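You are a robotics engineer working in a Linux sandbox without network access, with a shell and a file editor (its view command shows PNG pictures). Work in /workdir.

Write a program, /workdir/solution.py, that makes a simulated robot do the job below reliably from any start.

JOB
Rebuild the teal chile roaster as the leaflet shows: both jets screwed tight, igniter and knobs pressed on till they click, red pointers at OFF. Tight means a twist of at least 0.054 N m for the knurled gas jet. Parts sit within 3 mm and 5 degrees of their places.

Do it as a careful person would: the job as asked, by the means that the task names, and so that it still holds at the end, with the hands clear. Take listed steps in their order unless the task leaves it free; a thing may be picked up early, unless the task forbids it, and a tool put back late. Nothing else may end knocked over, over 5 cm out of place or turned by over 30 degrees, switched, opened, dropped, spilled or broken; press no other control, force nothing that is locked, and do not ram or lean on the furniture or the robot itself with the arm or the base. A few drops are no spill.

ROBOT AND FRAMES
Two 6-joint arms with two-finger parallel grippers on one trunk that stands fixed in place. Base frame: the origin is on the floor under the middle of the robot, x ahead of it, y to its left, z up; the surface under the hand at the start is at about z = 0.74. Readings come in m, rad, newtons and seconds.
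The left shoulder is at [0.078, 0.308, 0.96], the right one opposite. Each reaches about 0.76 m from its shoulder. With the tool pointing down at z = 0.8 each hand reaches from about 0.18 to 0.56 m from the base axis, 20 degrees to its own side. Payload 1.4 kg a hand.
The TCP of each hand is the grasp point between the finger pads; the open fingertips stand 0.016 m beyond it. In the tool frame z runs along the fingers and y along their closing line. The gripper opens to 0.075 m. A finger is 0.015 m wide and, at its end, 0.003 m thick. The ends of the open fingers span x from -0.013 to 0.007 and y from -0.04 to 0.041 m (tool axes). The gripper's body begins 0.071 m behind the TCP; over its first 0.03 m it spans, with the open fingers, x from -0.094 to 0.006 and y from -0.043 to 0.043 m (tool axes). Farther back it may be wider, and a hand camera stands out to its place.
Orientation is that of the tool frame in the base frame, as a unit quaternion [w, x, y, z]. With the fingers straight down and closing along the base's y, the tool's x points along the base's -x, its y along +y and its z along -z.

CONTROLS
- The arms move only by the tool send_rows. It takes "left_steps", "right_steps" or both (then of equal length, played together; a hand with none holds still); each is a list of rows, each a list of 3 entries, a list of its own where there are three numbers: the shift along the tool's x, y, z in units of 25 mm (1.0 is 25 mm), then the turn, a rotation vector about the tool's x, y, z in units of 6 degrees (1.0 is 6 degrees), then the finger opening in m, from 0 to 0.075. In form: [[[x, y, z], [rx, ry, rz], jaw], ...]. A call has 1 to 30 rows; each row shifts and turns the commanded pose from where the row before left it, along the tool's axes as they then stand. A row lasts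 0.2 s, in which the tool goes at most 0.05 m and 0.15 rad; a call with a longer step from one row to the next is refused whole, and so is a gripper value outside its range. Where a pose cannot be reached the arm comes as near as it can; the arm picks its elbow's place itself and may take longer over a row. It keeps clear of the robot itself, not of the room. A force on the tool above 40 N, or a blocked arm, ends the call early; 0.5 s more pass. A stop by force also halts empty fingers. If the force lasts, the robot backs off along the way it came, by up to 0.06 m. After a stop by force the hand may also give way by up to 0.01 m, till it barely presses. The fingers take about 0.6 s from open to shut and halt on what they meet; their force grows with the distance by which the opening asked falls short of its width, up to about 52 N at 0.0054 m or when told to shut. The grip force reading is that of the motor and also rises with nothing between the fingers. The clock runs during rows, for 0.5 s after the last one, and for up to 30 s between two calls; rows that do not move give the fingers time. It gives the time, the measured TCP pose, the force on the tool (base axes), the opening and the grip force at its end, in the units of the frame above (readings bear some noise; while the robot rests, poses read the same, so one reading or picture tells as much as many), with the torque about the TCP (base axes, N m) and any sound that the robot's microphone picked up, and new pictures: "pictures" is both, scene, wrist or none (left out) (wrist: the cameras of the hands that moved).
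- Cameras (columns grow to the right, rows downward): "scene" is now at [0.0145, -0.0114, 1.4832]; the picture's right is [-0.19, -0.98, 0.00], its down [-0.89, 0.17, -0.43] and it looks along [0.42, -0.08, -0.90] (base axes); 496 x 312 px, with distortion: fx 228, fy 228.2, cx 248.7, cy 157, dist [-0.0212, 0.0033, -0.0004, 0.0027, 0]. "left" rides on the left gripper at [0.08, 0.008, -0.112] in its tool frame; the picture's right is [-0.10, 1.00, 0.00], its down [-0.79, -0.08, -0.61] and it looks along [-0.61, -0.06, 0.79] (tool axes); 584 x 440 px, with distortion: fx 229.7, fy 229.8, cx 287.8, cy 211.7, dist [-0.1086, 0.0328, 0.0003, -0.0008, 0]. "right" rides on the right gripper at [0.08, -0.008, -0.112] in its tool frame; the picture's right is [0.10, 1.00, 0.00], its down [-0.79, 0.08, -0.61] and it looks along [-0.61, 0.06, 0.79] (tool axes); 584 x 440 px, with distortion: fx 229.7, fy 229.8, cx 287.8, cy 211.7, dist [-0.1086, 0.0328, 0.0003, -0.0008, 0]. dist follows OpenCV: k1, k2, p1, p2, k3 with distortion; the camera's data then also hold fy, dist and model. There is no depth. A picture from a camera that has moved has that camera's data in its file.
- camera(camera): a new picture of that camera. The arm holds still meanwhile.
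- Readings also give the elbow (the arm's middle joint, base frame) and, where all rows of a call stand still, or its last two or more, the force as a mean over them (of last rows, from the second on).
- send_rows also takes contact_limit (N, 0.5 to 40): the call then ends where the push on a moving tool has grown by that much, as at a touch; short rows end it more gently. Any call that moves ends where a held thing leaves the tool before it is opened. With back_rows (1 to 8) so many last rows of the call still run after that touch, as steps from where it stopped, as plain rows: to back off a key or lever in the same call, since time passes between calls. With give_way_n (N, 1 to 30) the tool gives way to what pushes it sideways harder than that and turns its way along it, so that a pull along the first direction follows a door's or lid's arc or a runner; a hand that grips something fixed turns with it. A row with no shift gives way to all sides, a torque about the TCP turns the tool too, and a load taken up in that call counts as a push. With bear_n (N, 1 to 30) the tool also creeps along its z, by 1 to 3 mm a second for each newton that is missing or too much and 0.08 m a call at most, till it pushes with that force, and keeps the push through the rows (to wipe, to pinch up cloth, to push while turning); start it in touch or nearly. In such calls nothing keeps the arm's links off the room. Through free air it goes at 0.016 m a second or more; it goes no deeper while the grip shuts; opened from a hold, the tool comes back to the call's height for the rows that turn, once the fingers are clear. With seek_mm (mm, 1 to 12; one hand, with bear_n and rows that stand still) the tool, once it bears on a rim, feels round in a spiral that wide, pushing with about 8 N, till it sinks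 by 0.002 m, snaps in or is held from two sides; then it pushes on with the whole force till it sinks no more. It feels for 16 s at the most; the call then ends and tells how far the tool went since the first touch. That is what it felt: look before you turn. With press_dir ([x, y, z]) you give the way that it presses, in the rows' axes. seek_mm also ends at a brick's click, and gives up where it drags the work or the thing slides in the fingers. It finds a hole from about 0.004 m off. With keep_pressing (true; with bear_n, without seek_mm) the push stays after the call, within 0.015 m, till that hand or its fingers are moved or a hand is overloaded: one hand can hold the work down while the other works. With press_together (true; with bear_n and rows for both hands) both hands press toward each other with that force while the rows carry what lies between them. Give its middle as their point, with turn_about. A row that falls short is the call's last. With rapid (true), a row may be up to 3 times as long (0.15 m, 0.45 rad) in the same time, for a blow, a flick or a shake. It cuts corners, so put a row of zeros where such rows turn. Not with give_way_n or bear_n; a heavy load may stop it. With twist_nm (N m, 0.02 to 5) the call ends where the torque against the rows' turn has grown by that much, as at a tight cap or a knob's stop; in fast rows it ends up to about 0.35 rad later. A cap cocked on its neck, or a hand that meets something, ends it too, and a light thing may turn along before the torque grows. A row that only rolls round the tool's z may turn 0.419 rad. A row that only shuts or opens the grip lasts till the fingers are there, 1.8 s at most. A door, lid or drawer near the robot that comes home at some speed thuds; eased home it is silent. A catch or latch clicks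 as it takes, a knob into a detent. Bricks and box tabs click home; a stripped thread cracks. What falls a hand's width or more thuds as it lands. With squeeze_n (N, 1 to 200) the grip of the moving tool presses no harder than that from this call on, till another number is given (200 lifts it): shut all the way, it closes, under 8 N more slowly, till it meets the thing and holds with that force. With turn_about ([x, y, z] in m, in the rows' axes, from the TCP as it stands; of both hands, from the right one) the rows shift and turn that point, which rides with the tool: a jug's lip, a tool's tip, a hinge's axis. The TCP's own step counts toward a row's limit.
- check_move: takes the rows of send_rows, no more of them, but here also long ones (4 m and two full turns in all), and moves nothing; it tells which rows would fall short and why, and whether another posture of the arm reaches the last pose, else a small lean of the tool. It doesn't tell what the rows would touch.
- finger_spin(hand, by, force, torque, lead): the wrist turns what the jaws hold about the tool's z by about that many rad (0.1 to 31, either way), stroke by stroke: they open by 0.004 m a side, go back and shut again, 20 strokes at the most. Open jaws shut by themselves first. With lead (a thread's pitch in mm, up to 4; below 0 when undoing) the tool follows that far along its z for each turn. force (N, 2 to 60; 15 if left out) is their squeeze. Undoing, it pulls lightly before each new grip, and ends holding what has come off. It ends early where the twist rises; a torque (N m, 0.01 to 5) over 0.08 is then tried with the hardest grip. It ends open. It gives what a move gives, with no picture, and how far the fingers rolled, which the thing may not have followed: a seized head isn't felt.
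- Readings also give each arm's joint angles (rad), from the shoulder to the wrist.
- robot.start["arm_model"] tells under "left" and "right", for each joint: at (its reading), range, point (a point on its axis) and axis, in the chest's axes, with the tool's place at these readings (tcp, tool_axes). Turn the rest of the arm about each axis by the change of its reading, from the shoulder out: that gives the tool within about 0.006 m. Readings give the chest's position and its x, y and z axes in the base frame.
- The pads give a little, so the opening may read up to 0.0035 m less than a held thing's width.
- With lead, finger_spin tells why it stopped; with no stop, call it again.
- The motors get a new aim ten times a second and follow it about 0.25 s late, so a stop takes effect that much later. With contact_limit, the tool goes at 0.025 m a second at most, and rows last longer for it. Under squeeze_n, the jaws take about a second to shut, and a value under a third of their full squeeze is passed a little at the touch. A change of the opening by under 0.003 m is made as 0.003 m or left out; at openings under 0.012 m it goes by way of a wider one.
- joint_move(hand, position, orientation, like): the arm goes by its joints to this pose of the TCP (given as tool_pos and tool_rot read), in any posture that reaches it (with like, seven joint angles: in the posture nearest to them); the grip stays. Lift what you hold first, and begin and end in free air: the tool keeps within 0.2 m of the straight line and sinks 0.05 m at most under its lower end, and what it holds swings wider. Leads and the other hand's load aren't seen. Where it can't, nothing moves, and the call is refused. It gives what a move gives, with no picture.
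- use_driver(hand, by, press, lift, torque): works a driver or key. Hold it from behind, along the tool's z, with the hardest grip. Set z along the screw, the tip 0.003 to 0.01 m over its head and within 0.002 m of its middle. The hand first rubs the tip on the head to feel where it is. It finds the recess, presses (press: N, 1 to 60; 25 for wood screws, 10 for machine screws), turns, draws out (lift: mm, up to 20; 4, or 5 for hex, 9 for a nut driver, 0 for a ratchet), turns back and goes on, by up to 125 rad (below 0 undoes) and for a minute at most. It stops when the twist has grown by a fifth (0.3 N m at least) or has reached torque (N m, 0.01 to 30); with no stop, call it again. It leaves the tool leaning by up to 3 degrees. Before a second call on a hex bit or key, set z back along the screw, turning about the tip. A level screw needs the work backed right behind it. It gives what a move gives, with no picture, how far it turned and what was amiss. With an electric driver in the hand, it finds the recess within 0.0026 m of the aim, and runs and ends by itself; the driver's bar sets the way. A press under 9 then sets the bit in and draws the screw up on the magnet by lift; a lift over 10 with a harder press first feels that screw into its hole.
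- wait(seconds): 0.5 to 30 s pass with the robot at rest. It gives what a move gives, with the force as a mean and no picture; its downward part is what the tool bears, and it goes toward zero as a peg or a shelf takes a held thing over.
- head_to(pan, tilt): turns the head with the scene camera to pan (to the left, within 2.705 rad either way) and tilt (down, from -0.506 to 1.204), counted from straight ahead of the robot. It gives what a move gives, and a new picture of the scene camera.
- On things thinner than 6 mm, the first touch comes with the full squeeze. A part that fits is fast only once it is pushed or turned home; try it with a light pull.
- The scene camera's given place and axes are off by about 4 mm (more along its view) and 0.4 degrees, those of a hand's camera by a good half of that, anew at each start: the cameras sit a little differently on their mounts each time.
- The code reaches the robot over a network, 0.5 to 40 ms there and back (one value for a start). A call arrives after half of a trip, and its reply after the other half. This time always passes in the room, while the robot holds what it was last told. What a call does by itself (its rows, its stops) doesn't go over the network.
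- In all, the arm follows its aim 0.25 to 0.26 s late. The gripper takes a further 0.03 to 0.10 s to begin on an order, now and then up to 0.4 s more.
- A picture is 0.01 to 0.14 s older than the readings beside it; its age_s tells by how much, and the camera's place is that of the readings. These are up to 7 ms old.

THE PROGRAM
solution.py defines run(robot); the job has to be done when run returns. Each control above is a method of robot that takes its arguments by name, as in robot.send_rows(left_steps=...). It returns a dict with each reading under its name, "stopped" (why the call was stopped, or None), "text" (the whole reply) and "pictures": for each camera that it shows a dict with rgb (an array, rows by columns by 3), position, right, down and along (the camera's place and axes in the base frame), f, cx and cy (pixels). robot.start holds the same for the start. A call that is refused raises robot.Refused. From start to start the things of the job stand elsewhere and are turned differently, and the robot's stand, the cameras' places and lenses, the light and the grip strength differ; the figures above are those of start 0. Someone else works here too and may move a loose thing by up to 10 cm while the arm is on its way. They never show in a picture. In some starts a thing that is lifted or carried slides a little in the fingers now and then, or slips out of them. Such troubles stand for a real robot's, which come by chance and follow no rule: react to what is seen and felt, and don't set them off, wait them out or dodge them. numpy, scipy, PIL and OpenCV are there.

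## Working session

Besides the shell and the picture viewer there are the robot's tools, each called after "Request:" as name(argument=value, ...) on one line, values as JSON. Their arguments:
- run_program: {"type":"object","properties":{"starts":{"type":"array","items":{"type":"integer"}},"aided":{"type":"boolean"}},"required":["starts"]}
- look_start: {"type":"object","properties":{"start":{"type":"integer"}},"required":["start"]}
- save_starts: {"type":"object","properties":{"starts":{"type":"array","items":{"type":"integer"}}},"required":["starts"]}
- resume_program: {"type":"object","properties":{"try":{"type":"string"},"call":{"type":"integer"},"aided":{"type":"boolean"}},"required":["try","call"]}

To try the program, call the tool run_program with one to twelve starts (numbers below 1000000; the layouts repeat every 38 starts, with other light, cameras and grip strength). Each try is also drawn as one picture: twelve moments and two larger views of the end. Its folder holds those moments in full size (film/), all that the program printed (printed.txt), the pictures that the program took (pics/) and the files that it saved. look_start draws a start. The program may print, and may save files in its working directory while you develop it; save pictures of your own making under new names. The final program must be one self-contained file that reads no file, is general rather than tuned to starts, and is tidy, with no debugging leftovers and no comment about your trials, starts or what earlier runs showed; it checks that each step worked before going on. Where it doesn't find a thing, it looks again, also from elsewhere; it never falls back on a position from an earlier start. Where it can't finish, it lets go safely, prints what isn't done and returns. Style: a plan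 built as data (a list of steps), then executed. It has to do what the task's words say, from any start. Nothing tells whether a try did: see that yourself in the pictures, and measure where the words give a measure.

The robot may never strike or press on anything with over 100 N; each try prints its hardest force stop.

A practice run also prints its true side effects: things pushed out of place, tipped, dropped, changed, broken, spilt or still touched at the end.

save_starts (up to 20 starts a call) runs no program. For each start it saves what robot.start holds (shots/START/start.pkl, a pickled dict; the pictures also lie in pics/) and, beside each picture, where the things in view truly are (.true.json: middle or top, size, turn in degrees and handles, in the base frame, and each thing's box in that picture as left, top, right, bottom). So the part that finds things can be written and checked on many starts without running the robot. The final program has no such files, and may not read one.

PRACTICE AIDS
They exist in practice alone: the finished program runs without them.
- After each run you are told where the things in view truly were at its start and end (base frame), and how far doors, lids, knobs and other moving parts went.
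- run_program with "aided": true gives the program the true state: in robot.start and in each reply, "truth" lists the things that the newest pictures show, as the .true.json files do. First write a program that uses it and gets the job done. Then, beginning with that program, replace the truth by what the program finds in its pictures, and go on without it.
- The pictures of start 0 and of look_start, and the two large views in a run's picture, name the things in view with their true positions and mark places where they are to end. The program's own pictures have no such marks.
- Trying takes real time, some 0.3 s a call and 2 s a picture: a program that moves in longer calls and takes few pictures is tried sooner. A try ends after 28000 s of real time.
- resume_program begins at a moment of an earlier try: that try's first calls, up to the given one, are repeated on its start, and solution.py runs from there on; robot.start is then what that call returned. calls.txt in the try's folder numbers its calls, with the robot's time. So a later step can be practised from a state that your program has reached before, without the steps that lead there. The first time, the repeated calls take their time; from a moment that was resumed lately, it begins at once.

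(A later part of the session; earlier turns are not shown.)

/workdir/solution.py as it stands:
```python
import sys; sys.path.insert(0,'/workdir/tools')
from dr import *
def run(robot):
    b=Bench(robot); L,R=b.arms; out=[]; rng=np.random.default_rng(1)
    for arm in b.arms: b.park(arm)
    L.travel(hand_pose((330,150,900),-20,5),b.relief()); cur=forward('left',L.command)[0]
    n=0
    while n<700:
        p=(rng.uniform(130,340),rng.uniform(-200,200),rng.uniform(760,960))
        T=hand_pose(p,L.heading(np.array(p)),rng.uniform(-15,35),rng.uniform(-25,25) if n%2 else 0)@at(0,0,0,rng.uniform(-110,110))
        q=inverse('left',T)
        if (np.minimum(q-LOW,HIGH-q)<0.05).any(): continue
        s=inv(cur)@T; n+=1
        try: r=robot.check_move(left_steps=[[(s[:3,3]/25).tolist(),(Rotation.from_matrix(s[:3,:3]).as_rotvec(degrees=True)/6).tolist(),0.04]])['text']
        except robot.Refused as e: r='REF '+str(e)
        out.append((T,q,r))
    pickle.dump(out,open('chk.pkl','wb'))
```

```bash
cd /workdir; cat src/80* src/82* 
```

```text
# --------------------------------------------------------------- the bench

TABLE_PLACES = grid((490, 0), (330, 570), 3).reshape(-1, 3)
VIEW_ATTITUDES = np.array([hand_pose((0, 0, 0), yaw, lean) @ at(0, 0, 0, roll)
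                           for yaw in range(-75, 76, 25) for lean in range(0, 61, 5)
                           for roll in range(-90, 91, 30)])


class Bench:
    """Both arms, and what their cameras have told about the things on the table."""

    def __init__(self, robot):
        self.robot, self.calibration = robot, Calibration()
        self.arms = [Arm(robot, side, self.calibration) for side in SHOULDER]
        self.loose = []     # parts that lie about
        self.fitted = []    # steps whose parts sit on their seats
        self.last_place = {}    # where each kind of part was last known to be
        self.surveyed = False    # whether the roaster has been looked for since it was last seen

    @property
    def roaster(self):
        return self.calibration.place(ROASTER)

    @property
    def carrier(self):
        """The arm that holds a part, if any does."""
        return next((arm for arm in self.arms if arm.load), None)

    def fixtures(self, without=None):
        return ([(landmark.shape, self.calibration.place(landmark)) for landmark in LANDMARKS]
                + [(step.kind.shape, self.roaster @ step.seat) for step in self.fitted
                   if step is not without])

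    def bodies(self, without=None):
        return self.fixtures(without) + [(part.kind.shape, part.pose) for part in self.loose
                                         if part is not without]

    def relief(self, without=None):
        return Relief([*self.bodies(without), (KEEP_OUT, self.calibration.place(BOARD))])

    def free_seats(self, kind):
        return [self.roaster @ step.seat for step in PLAN
                if step.kind is kind and step not in self.fitted]

    def homes(self, kind):
        return [self.calibration.place(STAND) @ home for home in kind.homes]

    def nearer_arm(self, point):
        return min(self.arms, key=lambda arm: norm(point - SHOULDER[arm.side]))

    # Moving the cameras

    def park(self, arm):
        sign = np.sign(SHOULDER[arm.side][1])
        pose = hand_pose((250, 450 * sign, 960), 40 * sign, 10)
        if norm(arm.pose[:3, 3] - pose[:3, 3]) > 60:
            arm.travel(pose, self.relief())

    def move(self, arm, pose):
        """Get the other arm out of the way and bring this one to a pose."""
        self.park(self.arms[arm is self.arms[0]])
        arm.travel(pose, self.relief())

    def viewpoint(self, arm, point, distance, direction):
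        """A pose from which the hand camera sees a point past the fingers, about so."""
        attitudes = at(0, 0, 0, arm.heading(point)) @ VIEW_ATTITUDES
        sights = attitudes[:, :3, :3] @ (-0.27, 0, 0.96)
        slant = np.degrees(np.arccos(np.clip(sights @ direction / norm(direction), -1, 1)))
        relief, points, options = self.relief(), arm.outline(), []
        for back in (0, 30, 60, 120):
            poses = attitudes.copy()
            poses[:, :3, 3] = point - (distance + back) * sights - poses[:, :3, :3] @ arm.mount[:3, 3]
            cost = slant + 0.15 * back + 3 * arm.strain(poses) + 3 * norm(arm.angles(poses) - arm.q)
            cost[relief.clearance(poses, points, 22) < 20] = np.inf
            options.append((cost.min(), poses[cost.argmin()]))
        cost, pose = min(options, key=lambda option: option[0])
        if cost == np.inf:
            raise Unseen("no view of the place can be reached")
        return pose

    def look(self, arm, point, distance, direction=(0, 0, -1)):
        if not arm.load:
            arm.jaw = 75.0
        self.move(arm, self.viewpoint(arm, point, distance, np.array(direction)))
        arm.play([arm.command])
        return self.shoot(arm)

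    def shoot(self, arm):
        """Take a picture and correct the calibration by the landmarks in it."""
        shot = arm.shoot(self.bodies())
        shot.landmarks = [landmark for landmark in LANDMARKS if self.sight(arm, shot, landmark)]
        self.surveyed &= ROASTER not in shot.landmarks
        return shot

    # Landmarks

    def sight(self, arm, shot, landmark, reach=0):
        """Measure a landmark where it is expected, or up to so far from there."""
        calibration = self.calibration
        calibration.doubt(landmark, 0.15, 0.04)
        expected = calibration.place(landmark)
        H = calibration.sensitivity(arm.side, arm.q, expected[:3, 3], landmark)
        doubt = calibration.spread(H)
        try:
            fits = [fit_edges(shot, landmark, expected, 4 * doubt, (6, 4, 2, 2))]
            if fits[0].score < 0.65:
                fits += [fit_edges(shot, landmark, expected, 4 * doubt, (16, 12, 8, 6, 4, 2, 2))]
            if reach and fits[-1].score < 0.55:
                fits += [fit_edges(shot, landmark, guess, 4 * doubt + spread(10, 1, 0.2, 3),
                                   (10, 8, 6, 4, 3, 2, 2))
                         for guess in landmark.candidates(shot, expected, reach, reach / 10,
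                                                          range(-9, 10, 3), 5)]
        except Unseen:
            return False
        fit = max(fits, key=lambda fit: fit.score)
        seen = twist(fit.pose, expected)
        surprise = seen @ inv(doubt) @ seen
        note("sight " + landmark.name, shot, landmark, fit, seen, surprise)
        if fit.score < 0.42 or fit.count < 60 or (surprise > 30 and fit.score < 0.55):
            return False
        if surprise > 30:
            calibration.doubt(landmark, norm(seen[:2]), abs(np.degrees(seen[5])))
        calibration.update(H, seen, fit.information / (4 if landmark is ROASTER else 16))
        arm.locate(shot, self.bodies())
        return True

    def survey_roaster(self, arm):
        for distance, direction in ((240, (0, 0, -1)), (320, (0, 0, -1)), (220, (1, 0, -2))):
            shot = self.look(arm, carry(self.roaster, (-30, 0, 0)), distance, direction)
            if ROASTER in shot.landmarks or self.sight(arm, shot, ROASTER, 55):
                self.surveyed = True
                return
        self.find_landmarks()
        raise Trouble("the roaster was not where it had been")

    def find_landmarks(self):
        """Find the roaster, the board and the stand with the head's camera."""
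        for arm in self.arms:
            self.park(arm)
        missing = list(LANDMARKS)
        for pan, tilt in ((0, 0.95), (0.35, 0.85), (-0.35, 0.85)):
            picture = self.robot.head_to(pan=pan, tilt=tilt)["pictures"]["scene"]
            shot = Shot(picture, camera_pose(picture))
            for landmark in list(missing):
                fit = overview(shot, landmark)
                note("overview " + landmark.name, shot, landmark, fit)
                if fit.score > 0.35:
                    self.calibration.put(landmark, fit.pose, 8, 1.5)
                    missing.remove(landmark)
            if not missing:
                return
        raise Trouble(f"the {missing[0].name} is not in sight")

    def place_lens(self, arm):
        """Measure where the hand camera sits, by its own fingers over the bare table."""
        sign = np.sign(SHOULDER[arm.side][1])
        for y in (300, 360, 240):
            self.move(arm, hand_pose((260, y * sign, 910), -90 * sign))
            shot, hand = arm.shoot([]), arm.pose
            fit = fit_edges(shot, Fingers(arm.width), hand, spread(3, 3, 0.01, 0.01), (10, 6, 4, 2, 2))
            note("fingers", shot, None, fit, (inv(fit.pose) @ hand)[:3, 3])
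            if fit.score > 0.55:
                arm.lens_shift += (inv(fit.pose) @ hand)[:3, 3]
                return
        raise Trouble(f"the {arm.side} fingers can't be made out")

    # Parts

    def rest(self, kind, pose):
        """The pose in which a part would lie about here, and whether it would lie level."""
        seats = [seat for seat in self.free_seats(kind) if abs(seat[2, 3] - pose[2, 3]) < 3]
        for home in self.homes(kind) + seats:
            if norm(home[:2, 3] - pose[:2, 3]) < 6 and pose[2, 2] > 0.98:
                return at(*pose[:2, 3], home[2, 3], yaw_of(pose)), True
        ground = Relief(self.fixtures())
        for rest in kind.rests:
            if abs(rest[2, 2] - pose[2, 2]) < 0.5:
                placed = pose @ inv(rest)
                under = carry(rest, kind.surface)
                high = ground.height(carry(placed, under[under[:, 2] < 2])).max()
                if ground.height(circle(placed[:3, 3], 4, 3)).min() > high - 1:
                    return at(*placed[:2, 3], high, yaw_of(placed)) @ rest, True
        return pose, False

    def examine(self, arm, shot, kind, pose):
        """Fit a part to a picture, starting from about this pose."""
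        for reaches in ((9, 6, 4, 3, 2), (3, 2, 2)):
            pose, level = self.rest(kind, kind.best_turn(shot, pose))
            doubt = spread(6, 0.5, 0.5, 8) if level else spread(6, 3, 8, 8)
            fit = fit_edges(shot, kind, pose, doubt + arm.spread_at(pose[:3, 3]), reaches)
            pose = fit.pose
        return fit

    def remeasure(self, arm, shot, part):
        """Fit a known part anew, or forget it if the picture does not show it there."""
        fit = best_nearby(lambda pose: self.examine(arm, shot, part.kind, pose), part.pose)
        note("again " + part.kind.name, shot, part.kind, fit)
        if fit.score > 0.45:
            part.pose = self.rest(part.kind, fit.pose)[0]
        else:
            self.forget(part)
        return fit

    def forget(self, part):
        self.loose.remove(part)
        self.last_place[part.kind] = part.pose[:3, 3]

    def missing(self, kind):
        there = self.loose + self.fitted + [arm.load for arm in self.arms if arm.load]
        return kind.count - sum(thing.kind is kind for thing in there)

    def take_stock(self, arm, shot):
        """Measure the known parts in a picture anew, and look for those that are missing."""
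        shot.blank(self.fixtures())
        for part in [part for part in self.loose if part.kind.in_view(shot, part.pose)]:
            self.remeasure(arm, shot, part)
        arm.locate(shot, self.bodies())
        shot.blank(self.bodies())
        for kind in KINDS:
            self.admit(arm, shot, kind, self.homes(kind))
            if self.missing(kind):
                places = self.open_places(shot)
                self.admit(arm, shot, kind, [guess for rest in kind.rests for guess in
                                             kind.guesses(shot, headings(rest, ROUND, 15), places, 4)])

    def open_places(self, shot):
        """Places in a picture where no known part lies."""
        places = TABLE_PLACES.copy()
        places[:, 2] = Relief(self.fixtures()).height(places)
        places = places[(self.relief().height(places) == places[:, 2]) & (norm(places - shot.eye) < 420)]
        return places[shot.inside(shot.project(places))]

    def admit(self, arm, shot, kind, guesses):
        """Take on the missing parts that a picture shows near these guesses, the clearest first."""
        def evidence(fit):
            return fit.score + kind.likeness(shot, fit.pose)[0]

        fits = [self.examine(arm, shot, kind, guess) for guess in guesses
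                if self.missing(kind) and kind.in_view(shot, guess)]
        for fit in sorted(fits, key=evidence, reverse=True):
            note("stock " + kind.name, shot, kind, fit, evidence(fit))
            new = all(norm((part.pose - fit.pose)[:3, 3]) > 10 for part in self.loose if part.kind is kind)
            if new and self.missing(kind) and fit.score > 0.45 and evidence(fit) > kind.enough:
                self.loose.append(Part(kind, self.rest(kind, fit.pose)[0]))
                arm.locate(shot, self.bodies())
                shot.blank([(kind.shape, fit.pose)])

    def survey_parts(self):
        for landmark, x in ((STAND, -20), (STAND, 160), (BOARD, -110), (BOARD, 70)):
            point = carry(self.calibration.place(landmark), (x, 0, 10))
            arm = self.nearer_arm(point)
            self.take_stock(arm, self.look(arm, point, 260))

    def search(self, kind):
        """The loose parts of a kind. If none is known, look over the table, nearest places first."""
        near = self.last_place.get(kind, self.roaster[:3, 3])
        points = grid((460, 0), (220, 420), (220, 210)).reshape(-1, 3) + (0, 0, TABLE + 20)
        points = [near, *sorted(points, key=lambda point: norm(point - near))]
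        while not (parts := [part for part in self.loose if part.kind is kind]):
            if not points:
                raise Trouble(f"no {kind.name} is to be found")
            arm = self.nearer_arm(points[0])
            self.take_stock(arm, self.look(arm, points.pop(0), 260))
        return parts

    def inspect(self, arm, kind, pose):
        """Measure a part on the roaster from two sides. Gives its pose there, if it was seen."""
        doubt, seen = spread(3, 3, 4, 5), False
        for side in (-1, 1):
            middle = carry(self.roaster @ pose, kind.surface.mean(0))
            shot = self.look(arm, middle, 150 + kind.radius, (0.3, 0.8 * side, -1))
            fit = best_nearby(lambda guess: fit_edges(shot, kind, guess, doubt, (8, 5, 3, 2, 2)),
                              self.roaster @ pose)
            note("inspect " + kind.name, shot, kind, fit)
            if fit.score > 0.4:
                pose, seen = inv(self.roaster) @ fit.pose, True
                doubt = inv(inv(doubt) + fit.information / 4) + spread(0.4, 0.4, 0.4, 0.4)
        return pose if seen else None


def best_nearby(fit_from, pose):
    """The fit from a pose or, if that one is poor, from a little to the side if that is better."""
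    fit = fit_from(pose)
    if fit.score > 0.7:
        return fit
    others = [fit_from(at(*shift, 0) @ pose) for shift in ((5, 0), (-5, 0), (0, 5), (0, -5))]
    return max([fit, *others], key=lambda other: other.score + 0.05 * (other is fit))


def overview(shot, landmark):
    """The best fit of a landmark anywhere in a picture of the whole table."""
    fits = [Fit(None, 0.0, 0, None)]
    for yaw in (0, 180) if landmark is ROASTER else (0,):
        middle = at(520, 0, landmark.level, yaw)
        for rough in landmark.candidates(shot, middle, (200, 420), 12, (-5, 5), 2):
            fits += [fit_edges(shot, landmark, guess, spread(10, 2, 0.5, 5), (6, 4, 3, 2, 2))
                     for guess in landmark.candidates(shot, rough, 16, 4, range(-15, 16, 3), 1)]
    return max(fits, key=lambda fit: fit.score)


# ----------------------------------------------------- planning the grasps

EXTRA_MOVE = 25.0    # the cost of setting a part down once more
HOPELESS = 200.0


def hand_costs(arm, poses, opening, relief):
    """What it costs to bring the open hand down to each of these poses."""
    lean = np.degrees(np.arccos(np.clip(-poses[..., 2, 2], -1, 1)))
    cost = arm.strain(poses) + 0.5 * np.minimum(arm.strain(raised(poses, 25)), 100) + 0.15 * lean
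    near = (cost < np.inf) & (lean < 74)
    tips, rest = hand_points(opening)
    for points, margin, room, price in ((tips, 1, 1.5, 100), (tips, 4, 0, 0.5),
                                        (rest, 4, 3, 30), (rest, 9, 15, 0.5)):
        lack = np.maximum(0, room - relief.clearance(poses[near], points, margin))
        cost[near] += price * np.minimum(lack, 10)
    return np.where(near, cost, np.inf)


class Route:
    """The cheapest way of a part to its seat, if need be with a new grasp on the way."""

    def __init__(self, bench, part, step):
        self.part, self.kind, self.arm = part, part.kind, bench.carrier
        self.relief = bench.relief(without=part)
        self.ways = list(itertools.product(bench.arms, self.kind.grips))
        self.stations = [bench.roaster @ step.seat]
        self.solve()
        if self.cost > EXTRA_MOVE + 10:
            self.stations += self.spare_seats(bench) + self.spare_places(bench)
            self.solve()

    def spare_seats(self, bench):
        others = [other.pose for other in bench.loose if other is not self.part]
        return [seat @ at(0, 0, 0, turn) for seat in bench.free_seats(self.kind)
                if all(norm((seat - pose)[:3, 3]) > 20 for pose in others)
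                for turn in self.kind.spare_turns]

    def spare_places(self, bench):
        """Poses on bare table near the robot."""
        radius = self.kind.radius
        places = grid((380, 0), (160, 420), 20).reshape(-1, 3) + (0, 0, TABLE)
        places = places[(self.relief.height(places, radius + 25) == TABLE) & (places[:, 0] > 180 + radius)]
        if len(places) == 0 or self.kind.spare_turns:
            return []
        crowding = sum(self.relief.height(places, radius + more) > TABLE for more in (50, 80))
        merit = -abs(places[:, 0] - 300) - abs(abs(places[:, 1]) - 200) / 2 - 60 * crowding
        return [frame(places[k]) @ attitude for k in best_apart(places, merit, 120, 5)
                for rest in self.kind.rests for attitude in headings(rest, self.kind.symmetry, 30)]

    def costs(self, arm, grip, pose, grasps, relief):
        """Rows for the part's equal turns, and columns for the grasps."""
        return hand_costs(arm, pose @ self.kind.turns[:, None] @ grasps, grip.opening, relief)

    def solve(self):
        """Find what it costs to go on from each station, and from that the best next move."""
        tables = [np.array([self.costs(arm, grip, station, grip.poses, self.relief).min(0)
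                            for station in self.stations]) for arm, grip in self.ways]
        onward = np.r_[0, np.full(len(self.stations) - 1, np.inf)]
        for _ in range(4):
            after = [(1.5 * table + onward[:, None]).min(0) for table in tables]
            again = np.min([(table + then).min(1) for table, then in zip(tables, after)], 0)
            onward = np.minimum(onward, again + EXTRA_MOVE)
        if self.arm and self.arm.load:
            self.choose_station(onward)
        else:
            self.choose_grasp(after)

    def choose_grasp(self, after):
        options = []
        for (arm, grip), then in zip(self.ways, after):
            cost = self.costs(arm, grip, self.part.pose, grip.poses, self.relief) + then
            turn, grasp = np.unravel_index(cost.argmin(), cost.shape)
            options.append((cost.min(), arm, grip, self.kind.turns[turn] @ grip.poses[grasp]))
        self.cost, self.arm, self.grip, self.grasp = min(options, key=lambda option: option[0])

    def choose_station(self, onward):
        """Where to set the part down as it now sits in the hand, and at which of its equal turns."""
        cost = np.array([self.costs(self.arm, self.arm.hold, station, inv(self.arm.held)[None], self.relief)
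                         for station in self.stations])[..., 0] * 1.5 + onward[:, None]
        station, turn = np.unravel_index(cost.argmin(), cost.shape)
        self.cost, self.final = cost.min(), station == 0
        self.station = self.stations[station] @ self.kind.turns[turn]
```

```bash
cd /workdir; cat src/84* src/90* src/95*; cat tools/dr.py tools/lg.py tools/build.py tools/ed.py
```

```text
# --------------------------------------------------------- moving the parts

HOPS = [(0, 0), (1, 0), (-1, 0), (0, 1), (0, -1), (0, 0),
        (2, 0), (-2, 0), (1, 1), (-1, -1), (1, -1), (-1, 1), (0, 0)]


def clear_height(grip, grasp, top):
    """By how much the fingers have to rise from a grasp to be clear of what they straddle."""
    return top + 9 - carry(grasp, hand_points(grip.opening)[0])[:, 2].min()


def top_of(kind, pose):
    return carry(pose, kind.surface)[:, 2].max()


def hover(bench, arm, grip, pose):
    """Bring the open hand to rest at a pose above a grasp, and take a picture."""
    arm.jaw = grip.opening
    bench.move(arm, pose)
    arm.settle(pose, tries=1)
    return bench.shoot(arm)


def close_on(arm, grip, grasp, height):
    """Go down to a grasp from that height and take hold. Gives the pose of the still open hand."""
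    if norm((grasp - arm.pose)[:2, 3]) > 2:
        arm.settle(raised(grasp, height), 1.5, 2, PADS[:3, 3])
    arm.line(grasp)
    arm.settle(grasp, 0.8, 3, PADS[:3, 3])
    reached = arm.pose
    note("reached", twist(reached, grasp))
    if reached[2, 3] > grasp[2, 3] + 4:
        raise Trouble("something is in the fingers' way")
    arm.grip(0, squeeze_n=grip.squeeze)
    note("gripped", arm.width, grip.width, twist(arm.pose, grasp))
    if not grip.fits(arm.width):
        raise Trouble("the fingers did not close on the part")
    return reached


def let_go(arm, grip, height):
    arm.relax()
    arm.grip(grip.opening)
    arm.load = None
    arm.line(raised(arm.pose, height))


def pick(bench, step):
    """Take up the part for a step that is easiest to bring to its seat."""
    route = min((Route(bench, part, step) for part in bench.search(step.kind)),
                key=lambda route: route.cost)
    arm, part, grip, planned = route.arm, route.part, route.grip, route.part.pose @ route.grasp
    note("route", route.cost, arm.side, part.pose, planned, arm.angles(planned)[2])
    if route.cost > HOPELESS:
        bench.forget(part)
        raise Trouble(f"the {step.kind.name} lies where no hand can take it")
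    height = clear_height(grip, planned, top_of(step.kind, part.pose))
    fit = bench.remeasure(arm, hover(bench, arm, grip, raised(planned, height)), part)
    grasp = fit.pose @ route.grasp
    moved = twist(grasp, planned)
    if part not in bench.loose or norm(moved[:3]) > 12 or norm(moved[3:]) > 0.25:
        raise Trouble(f"the {step.kind.name} is not where it was")
    reached = close_on(arm, grip, grasp, height)
    # The fingers square the part up between them, but not along their faces.
    offset = twist(inv(reached @ PADS) @ grasp @ PADS, np.eye(4)) * (1, 0, 1, 0, 1, 0)
    bench.forget(part)
    arm.load, arm.hold, arm.weight = part, grip, step.kind.weight
    arm.held = PADS @ nudge(np.eye(4), offset) @ inv(route.grasp @ PADS)
    arm.line(raised(arm.pose, step.kind.lift + 10))


def measure_load(arm, shot):
    """Fit the part in the hand, which may have slid between the pads."""
    if not arm.hold.fits(arm.width):
        raise Trouble(f"the {arm.load.kind.name} is no longer in the hand")
    hand, kind = arm.pose, arm.load.kind
    lever = np.eye(6)
    lever[:3, 3:] = np.cross(np.eye(3), (arm.held - PADS)[:3, 3]).T
    lever = np.kron(np.eye(2), hand[:3, :3]) @ lever
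    doubt = lever @ np.diag(np.r_[2, 0.7, 1.2, np.radians([1.5, 3, 2])] ** 2) @ lever.T
    fit = best_nearby(lambda guess: fit_edges(shot, kind, guess, doubt, (9, 6, 4, 3, 2, 2)),
                      hand @ arm.held)
    note("load " + kind.name, shot, kind, fit, twist(inv(hand) @ fit.pose, arm.held))
    if fit.score > 0.4:
        arm.held = inv(hand) @ fit.pose


def lower(arm, pose, height):
    """Let the load down with a shake and lean on it a little. Gives the height where it stays."""
    path = [arm.aim(raised(pose, z)) for z in np.linspace(height, 0, int(height / 4.5) + 2)[1:]]
    arm.weight = 0.0
    arm.play(np.vstack([q + 0.6 * DITHER for q in [*path, arm.aim(pose, (0, 0, -2.5))]]))
    return (arm.pose @ arm.held - pose @ arm.held)[2, 3]


def put(bench, arm, station):
    """Set the load down at a pose in the roaster's frame. If it rests too high, try around there."""
    def hand(height=0.0, shift=(0, 0)):
        return at(*shift, height) @ bench.roaster @ station @ inv(arm.held)

    part, kind, depths = arm.load, arm.load.kind, []
    on_roaster = station[2, 3] > -20
    bench.move(arm, hand(kind.lift + 8))
    for hop in HOPS:
        arm.weight = kind.weight
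        arm.settle(hand(kind.lift + 8), tries=1)
        shot = bench.shoot(arm)
        measure_load(arm, shot)
        if on_roaster and ROASTER not in shot.landmarks and not bench.surveyed:
            raise Unseen("the roaster is not where it was")
        ahead = (hand() @ arm.held - shot.pose)[:2, 3]
        shift = kind.play * np.array([ahead, ahead[::-1] * (-1, 1)]).T @ hop / norm(ahead)
        arm.settle(hand(kind.lift, shift), 0.5, 4, arm.held[:3, 3])
        note("poised", bench, arm, station, shift)
        depths.append(lower(arm, hand(0, shift), kind.lift))
        note("lowered", bench, arm, station, depths[-1])
        if not on_roaster or depths[-1] < max(2.7, max(depths) - 3.5):
            break
    part.pose = arm.pose @ arm.held
    let_go(arm, arm.hold, clear_height(arm.hold, arm.pose, top_of(kind, part.pose)))
    bench.loose.append(part)
    return part


def confirm(bench, arm, step, part):
    """Look whether a part sits on its seat, and book it so."""
    pose = bench.inspect(arm, step.kind, inv(bench.roaster) @ part.pose)
    if pose is None:
        bench.forget(part)
        raise Trouble(f"the {step.kind.name} is not on its seat")
    off, turn = (pose - step.seat)[:3, 3], wrap(yaw_of(inv(step.seat) @ pose), step.kind.symmetry)
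    note("confirm", off, tilt_of(pose), turn)
    part.pose = bench.roaster @ pose
    if norm(off[:2]) > 2.6 or abs(off[2]) > 2.6 or tilt_of(pose) > 4 or (
            abs(turn) > 4.5 and step.kind.symmetry != ROUND):
        raise Trouble(f"the {step.kind.name} does not sit right")
    bench.loose.remove(part)
    bench.fitted.append(step)


def deliver(bench, step):
    """Bring the part in the hand to its seat, or to where a hand can take it better."""
    arm = bench.carrier
    route = Route(bench, arm.load, step)
    note("station", route.cost, route.final, route.station)
    station = route.station if route.cost < 2 * HOPELESS else arm.load.pose
    part = put(bench, arm, inv(bench.roaster) @ station)
    if route.final and station is route.station:
        confirm(bench, arm, step, part)
    else:
        part.pose = bench.rest(part.kind, part.pose)[0]


# ----------------------------------------------------- fastening the parts

SWING = 109.0    # degrees that the wrist rolls to either side


def take_seated(bench, arm, grip, grasp, top):
    """Take hold of something on the roaster, by a grasp and below a top in the roaster's frame."""
    height = clear_height(grip, grasp, top)
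    shot = hover(bench, arm, grip, raised(bench.roaster @ grasp, height))
    if ROASTER not in shot.landmarks and not bench.surveyed:
        raise Unseen("the roaster is not where it was")
    close_on(arm, grip, bench.roaster @ grasp, height)
    return height


def screw(bench, step):
    """Screw a jet down in strokes of the wrist, until it holds against the fingers twice running."""
    def grasp(yaw):
        point = carry(bench.roaster @ step.seat, (0, 0, max(0.5, 3 - turned / 360)))
        return pinch(point, arm.heading(point) + yaw)

    def roll(start, end):
        """Turn clockwise. Gives the twist in N m, as the motor and the joint's lag tell it."""
        arm.play([arm.aim(grasp(yaw)) for yaw in np.linspace(start, end, 5)[1:]])
        lag = (arm.command - arm.bias - arm.q)[5]
        return (arm.reply[arm.side + "_torque"][2] + lag * STIFFNESS[5] / 1000) / 2

    def roll_back(start):
        arm.follow([arm.aim(grasp(yaw)) for yaw in np.linspace(start, SWING, 20)], 46)
        arm.settle(grasp(SWING), 1.2, 2)
        return SWING

    grip, turned, hard = Grip(None, 13.7, 23, 30), 0.0, 0
    arm = bench.nearer_arm(carry(bench.roaster, step.seat[:3, 3]))
    take_seated(bench, arm, grip, inv(bench.roaster) @ grasp(0), top_of(JET, step.seat))
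    arm.grip(grip.opening)
    idle = np.mean([roll(-25 * k, -25 * k - 25) for k in range(3)])
    yaw = -SWING
    while hard < (2 if turned > 950 else 5):
        if turned > 1700:
            raise Trouble("the jet does not get tight")
        gently = hard or turned > 1020
        if gently or yaw < 25 - SWING:
            arm.grip(grip.opening)
            yaw = roll_back(-75 if turned == 0 else yaw) if yaw < 25 - SWING else yaw
            arm.grip(0, squeeze_n=grip.squeeze)
        if not grip.fits(arm.width):
            raise Trouble("the fingers did not close on the jet")
        angle = 24 if gently else 31
        effort = roll(yaw, yaw - angle) - idle
        yaw, turned, hard = yaw - angle, turned + angle, hard + 1 if effort > 0.085 else 0
        note("screw", turned, effort, idle, arm.width, twist(arm.pose, grasp(yaw)))
    let_go(arm, grip, 25)


def press(bench, step):
    """Push a part home, harder and harder until it clicks."""
    grip, relief = step.kind.grips[-1], bench.relief(without=step)
    grasps = (step.seat @ step.kind.turns[:, None] @ grip.poses).reshape(-1, 4, 4)
    costs = np.array([hand_costs(arm, bench.roaster @ grasps, grip.opening, relief) for arm in bench.arms])
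    side, best = np.unravel_index(costs.argmin(), costs.shape)
    arm = bench.arms[side]
    note("press", costs.min(), arm.side, bench.roaster @ grasps[best])
    height = take_seated(bench, arm, grip, grasps[best], top_of(step.kind, step.seat))
    pose, clicks = arm.pose, arm.clicks
    for force in range(8, 37, 4):
        arm.follow([arm.aim(pose, (0, 0, -force))], 15)
        arm.play([arm.command] * 2)
        note("push", force, twist(arm.pose, pose), arm.clicks - clicks)
        if arm.clicks > clicks:
            return let_go(arm, grip, height)
    raise Trouble(f"the {step.kind.name} does not click")


# ------------------------------------------------------ sliding the roaster

def drag(arm, shift):
    """Pull what the hand holds along the table, building up the force that it takes."""
    goal, force = frame(shift) @ arm.pose, 9.0
    for _ in range(14):
        left = (goal - arm.pose)[:3, 3] * (1, 1, 0)
        if left @ shift < 8 * norm(shift):
            break
        way = left / norm(left)
        pose = frame(-way * max(0, norm(left) - 20)) @ goal
        arm.follow([arm.aim(pose, way * force + (0, 0, 6))], 15)
        force = np.clip(force + 0.15 * (pose - arm.pose)[:3, 3] @ way, 0, 17)
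    note("drag", arm.pose, twist(arm.pose, goal), force, arm.width)


def towing_grasp(bench, arm):
    """A grasp on the fitting that is nearest to the robot on the roaster's middle line."""
    yaw, sign = yaw_of(bench.roaster), -np.sign(SHOULDER[arm.side][1])
    if abs(yaw) < 90:
        point, yaw, grip = (*SOCKET, 1.0), 45 * sign, Grip(None, 18.8, 33)
    else:
        point, yaw, grip = (42.6, 0, 0.5), wrap(yaw + 180) + 90 * sign, Grip(None, 4.8, 19)
    grasps = pinches(carry(bench.roaster, point), [yaw], range(0, 50, 3))
    cost = arm.strain(grasps) + arm.strain(raised(grasps, 20)) + 0.5 * tilt_of(grasps)
    if cost.min() == np.inf:
        raise Trouble("the roaster is out of reach")
    return grip, inv(bench.roaster) @ grasps[cost.argmin()]


def bring_roaster(bench):
    """Slide the roaster straight in, to where upright hands can work on it."""
    arm = bench.nearer_arm(bench.roaster[:3, 3])
    lane = carry(bench.roaster, (-32, 0, 0))[1]
    goal = 345 if abs(yaw_of(bench.roaster)) < 90 else 320
    for _ in range(6):
        if bench.roaster[0, 3] < goal + 15:
            return
        grip, grasp = towing_grasp(bench, arm)
        take_seated(bench, arm, grip, grasp, 9)
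        start = arm.pose
        try:
            drag(arm, np.array([max(-100, goal - 4 - bench.roaster[0, 3]),
                                np.clip(lane - start[1, 3], -10, 10), 0]))
        finally:
            bench.calibration.put(ROASTER, frame((arm.pose - start)[:3, 3]) @ bench.roaster, 6, 3)
        let_go(arm, grip, 35)
        if ROASTER not in bench.shoot(arm).landmarks:
            bench.survey_roaster(arm)
    raise Trouble("the roaster does not come within reach")


# ---------------------------------------------------------------- the plan

@dataclass(eq=False)
class Step:
    name: str
    kind: Kind
    seat: np.ndarray
    fasten: object = None


def slot(angle):
    return at(0, 0, 0, angle) @ at(101.65, 0, 1, 180)


PLAN = [
    Step("screw in the left gas jet", JET, at(*STUDS[0], 3), screw),
    Step("screw in the right gas jet", JET, at(*STUDS[1], 3), screw),
    Step("press in the igniter", IGNITER, at(*SOCKET, 2), press),
    Step("set the burner body over the jets", BURNER, at(0, 0, 0)),
    Step("set on the large flame ring", LARGE_RING, at(0, 0, 24)),
    Step("set on the large flame cover", LARGE_COVER, at(0, 0, 32)),
    Step("set on the small flame ring", SMALL_RING, at(0, 0, 36)),
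    Step("set on the small flame cover", SMALL_COVER, at(0, 0, 43.5)),
    Step("put in the back left pan support", SUPPORT, slot(45)),
    Step("put in the back right pan support", SUPPORT, slot(315)),
    Step("put in the front left pan support", SUPPORT, slot(135)),
    Step("put in the front right pan support", SUPPORT, slot(225)),
    Step("press on the left knob", KNOB, at(*STEMS[0], 3), press),
    Step("press on the right knob", KNOB, at(*STEMS[1], 3), press),
    Step("lay the screen on the supports", SCREEN, at(0, 0, 70.5, -90)),
]


# ---------------------------------------------------------- doing the plan

PATIENCE = 8    # troubles that one piece of work may meet


def get_bearings(bench):
    bench.find_landmarks()
    for arm in bench.arms:
        bench.place_lens(arm)
        bench.survey_roaster(arm)


def seat_part(bench, step):
    for _ in range(6):
        if not bench.carrier:
            pick(bench, step)
        deliver(bench, step)
        if step in bench.fitted:
            return
    raise Trouble(f"the {step.kind.name} does not get nearer to its seat")


def recover(bench, trouble):
    """After a trouble: stop pushing, see what the hands still hold, and lift them clear."""
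    for arm in bench.arms:
        arm.bias, arm.command = np.zeros(6), arm.q
        if arm.pose[2, 3] > 930 and not arm.load:
            continue
        arm.play([arm.command] * 3)
        if arm.load and not arm.hold.fits(arm.width):
            bench.last_place[arm.load.kind], arm.load = np.r_[arm.pose[:2, 3], TABLE + 30], None
        arm.weight = arm.load.kind.weight if arm.load else 0.0
        if not arm.load and arm.jaw == 0:
            arm.grip(arm.width + 12)
        arm.line(raised(arm.pose, 30))
    if isinstance(trouble, Unseen):
        bench.survey_roaster(bench.carrier or bench.nearer_arm(bench.roaster[:3, 3]))


def persist(bench, work, *arguments):
    """Do a piece of work, and after a trouble go on with it from where things then stand."""
    trouble = None
    for _ in range(PATIENCE):
        try:
            if trouble:
                recover(bench, trouble)
            return work(bench, *arguments)
        except (Trouble, bench.robot.Refused) as error:
            note("TROUBLE", str(error))
            trouble = error
    raise Trouble(str(trouble))


def stand_back(bench):
    """Put back what a hand still holds, and take both hands out of the way."""
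    if bench.carrier:
        put(bench, bench.carrier, inv(bench.roaster) @ bench.carrier.load.pose)
    for arm in bench.arms:
        bench.park(arm)


def run(robot):
    bench, todo = Bench(robot), list(PLAN)
    try:
        for work in (get_bearings, bring_roaster, Bench.survey_parts):
            persist(bench, work)
        for step in PLAN:
            persist(bench, seat_part, step)
            if step.fasten:
                persist(bench, step.fasten, step)
            todo.remove(step)
    except Trouble as trouble:
        print(f"Stopped, because {trouble}. Not done:", *(step.name for step in todo), sep="\n- ")
    try:
        persist(bench, stand_back)
    except Trouble as trouble:
        print(f"The hands are not out of the way, because {trouble}.")
"""logging harness around core.run for practice runs"""
import sys; sys.path.insert(0,'/workdir/tools')
from dv import *
import dv, core, traceback
LOG=[None]; BENCH=[None]; T0=time.time()
def say(*a):
    print(f'#{REC[0].n} t{REC[0].t:.0f}',*a,file=LOG[0],flush=True)
class Rec2(Rec):
    def __getattr__(s,name):
        if name.startswith('_'): raise AttributeError(name)
        if name=='Refused': return s._r.Refused
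        def f(**k):
            try: r=getattr(s._r,name)(**k)
            except s._r.Refused as e: s.n+=1; say('REFUSED',name,str(e)[:300]); raise
            s.n+=1; s.log.append((name,{a:b for a,b in k.items() if 'steps' not in a},{a:b for a,b in r.items() if a not in('pictures','text')})); s.t=r.get('time_s',s.t)
            if r.get('truth') is not None and r.get('pictures'): s.truth=r['truth']
            extra=' | '.join(l for l in r['text'].split('\n') if l.strip() and not l.startswith(('left_','right_','chest','time_s','head pan','left joints','right joints','stops so far')))
            if extra and name not in('camera','head_to') or r.get('stopped'): say('   **',name,extra[:300])
            return r
        return f
NAMES={getattr(core,v).name:k for k,v in KINDNAMES.items()}
def middle(kind): return (kind.surface.min(0)+kind.surface.max(0))/2
def versus(kind,pose):
    c=carry(pose,middle(kind)); ts=[t for t in REC[0].truth if t['name']==NAMES[kind.name]]
    if not ts: return ''
    t=min(ts,key=lambda t:norm(1000*np.array(t['centre'])-c)); p=1000*np.array(t['centre'])
    out='| err %s'%(c-p)
    R=[x for x in REC[0].truth if x['name']=='chile roaster']
    if R:
        R=true_roaster(R); l=carry(inv(R),p)
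        if abs(l[0]+32)<150 and abs(l[1])<130: out+=' rel %s true %s'%(carry(inv(BENCH[0].roaster),c)-l,l-(0,0,middle(kind)[2]))
    out+=' tilt %.0f'%t['tilt']
    if kind.symmetry!=ROUND: out+=' dyaw %.1f'%wrap(yaw_of(pose)-yaw_of(part_pose(t)),180)
    return out
def show(x):
    return fmt(x) if isinstance(x,np.ndarray) and x.shape==(4,4) else fmtw(x) if isinstance(x,np.ndarray) and x.shape==(6,) else '%.2f'%x if isinstance(x,float) else x
PICS={}
def keep(tag,shot,pose):
    rec=REC[0]
    if id(shot.rgb) not in PICS: PICS[id(shot.rgb)]=(shot.rgb,cv2.imencode('.jpg',shot.rgb,[cv2.IMWRITE_JPEG_QUALITY,97,cv2.IMWRITE_JPEG_SAMPLING_FACTOR,cv2.IMWRITE_JPEG_SAMPLING_FACTOR_444])[1])
    rec.notes.append(dict(tag=tag,n=rec.n,jpg=PICS[id(shot.rgb)][1],pic=dict(f=shot.focal[0],fy=shot.focal[1],cx=shot.centre[0],cy=shot.centre[1],dist=shot.dist),cam=shot.pose.copy(),
        bodies=[(shape_name(s),p) for s,p in shot.bodies],pose=pose,truth=rec.truth,roaster=BENCH[0].roaster,width=[a.width for a in BENCH[0].arms]))
    for k in list(PICS)[:-3]: del PICS[k]
def shape_name(s):
    for m in (*KINDS,*LANDMARKS):
        if m.shape is s: return m.name
    return next(w for w in range(-5,82) if hand_shape(w) is s)
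def named(n): return hand_shape(n) if isinstance(n,int) else next(m for m in (*KINDS,*LANDMARKS) if m.name==n).shape
def reshot(n): return Shot(dict(n['pic'],rgb=cv2.imdecode(n['jpg'],1)),n['cam'],[(named(s),p) for s,p in n['bodies']])
def _note(tag,*a):
    if len(a)>=3 and isinstance(a[2],Fit):
        shot,model,fit=a[:3]
        if fit.pose is None: return say(tag,'none')
        if tag.startswith('sight') and (fit.count<60 or (model is not ROASTER and fit.score<0.42)): return
        if tag.startswith('stock') and fit.score<0.3: return
        extra=versus(model,fit.pose) if isinstance(model,Kind) else ''
        R=[x for x in REC[0].truth if x['name']=='chile roaster']
        if model is ROASTER and R: extra='| err '+fmtw(twist(BENCH[0].roaster,true_roaster(R)))
        say(tag,*([] if tag.startswith('sight') else [fmt(fit.pose)]),'s%.2f n%d'%(fit.score,fit.count),*map(show,a[3:]),extra); keep(tag,shot,fit.pose)
    elif tag in('poised','lowered'):
        b,arm,station,x=a; say(tag,fmtw(twist(inv(b.roaster)@arm.pose@arm.held,station)),show(x),'w%.1f'%arm.width,'bend %.2f'%arm.q[2])
    else: say(tag,*map(show,a))
core.note=_note
_Bench=core.Bench
def go(robot,body=None,state=None):
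    LOG[0]=open('log.txt','w')
    class B(_Bench):
        def __new__(cls,r):
            if state:
                b=pickle.load(open(glob.glob('/workdir/runs/'+state)[0],'rb')); b.robot._r=robot; REC[0]=b.robot
            else: b=_Bench(r)
            BENCH[0]=b; return b
    REC[0]=Rec2(robot); core.Bench=B
    persist=core.persist
    def logged(bench,work,*a):
        say('=====',work.__name__,*[s.name for s in a],'real %.0f cpu %.0f'%(time.time()-T0,time.process_time())); return persist(bench,work,*a)
    core.persist=logged
    try:
        if body: body(B(REC[0]))
        else: core.run(REC[0])
    except Exception: traceback.print_exc(); traceback.print_exc(file=LOG[0])
    finally:
        say('end real %.0f cpu %.0f'%(time.time()-T0,time.process_time())); pickle.dump(REC[0].notes,open('notes.pkl','wb')); pickle.dump(REC[0].log[1:],open('log.pkl','wb'))
import sys,glob,re
# lg.py run [start] [level] [from] [to]
run=int(sys.argv[1]); start=sys.argv[2] if len(sys.argv)>2 else '*'; level=int(sys.argv[3]) if len(sys.argv)>3 else 0
lo=int(sys.argv[4]) if len(sys.argv)>4 else 0; hi=int(sys.argv[5]) if len(sys.argv)>5 else 10**9
for f in sorted(glob.glob(f'/workdir/runs/{run:03d}_start{start}/log.txt')):
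    print('#####',f.split('/')[-2]); L=open(f).read().split('\n'); row=''
    for i,l in enumerate(L):
        m=re.match(r'#(\d+) t(\d+) +(.*)',l)
        if not m:
            if l: print(l[:200])
            continue
        n,t,x=int(m[1]),m[2],m[3]
        if not lo<=n<=hi: continue
        if level>=1:
            if level==1 and (re.match(r'sight (stand|board)|stock|push|reached|station .* True',x) or (x.startswith('sight') and float(re.search(r's(\d\.\d+)',x)[1])>=0.5) or (x.startswith('screw') and 'screw' in L[i+1] and 'screw' in L[min(i+2,len(L)-1)] and 'screw' in L[min(i+3,len(L)-1)])): continue
            if level==1: x=re.sub(r'^((?:load|inspect|again) [a-z ]+?) \([^)]*\)',r'\1',x)
            print(f'#{n}',re.sub(r'  +',' ',x)[:190]); continue
        w=x.split()
        if x.startswith('====='):
            if w[1] in('screw','press'): row+=' '+w[1].upper(); continue
            if row: print(row)
            row=f'#{n} t{t} '+(' '.join(w[-7:-4]) if w[1]=='seat_part' else w[1])+':'
        elif x.startswith('TROUBLE'): row+=f' !!#{n}[{x[8:70]}]'
        elif x.startswith('route'): row+=' %s%.0f'%(w[2][0].upper(),float(w[1]))
        elif x.startswith('station') and w[2]=='False': row+=' via'
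        elif x.startswith('lowered'): row+=' d'+re.search(r'\) (\S+)',x)[1][:-1]
        elif x.startswith(('load','inspect')): row+=' '+x[0]+re.search(r' s\d?(\.\d+)',x)[1]
        elif x.startswith('confirm'): row+=' '+re.sub(r'\[ +','[',re.sub(r'  +',' ',x[8:]))
        elif x.startswith('screw') and not 'screw' in L[i+1].split()[2:3]: row+=' %.0f/%s'%(float(w[1]),w[2])
        elif x.startswith('push') and w[-1]=='1': row+=' '+w[1]+'N'
        elif x.startswith('**') and 'heard: snap' not in x or x.startswith('REFUSED'): row+=f' #{n}<{x[3:70]}>'
        elif x.startswith('end'): row+=f' END t{t} '+x[4:]
    if row: print(row)
import glob,sys
src=''.join(open(f).read() for f in sorted(glob.glob('/workdir/src/*.py')))
open('/workdir/tools/core.py','w').write(src)
if 'final' in sys.argv: open('/workdir/solution.py','w').write(src.rstrip()+'\n')
print(src.count('\n'),'lines')
import glob
def sub(a,b,count=1):
    hits=[(f,open(f).read()) for f in sorted(glob.glob('/workdir/src/*.py'))]
    hits=[(f,s) for f,s in hits if a in s]
    n=sum(s.count(a) for f,s in hits)
    assert n==count,(n,a)
    for f,s in hits: open(f,'w').write(s.replace(a,b))
```

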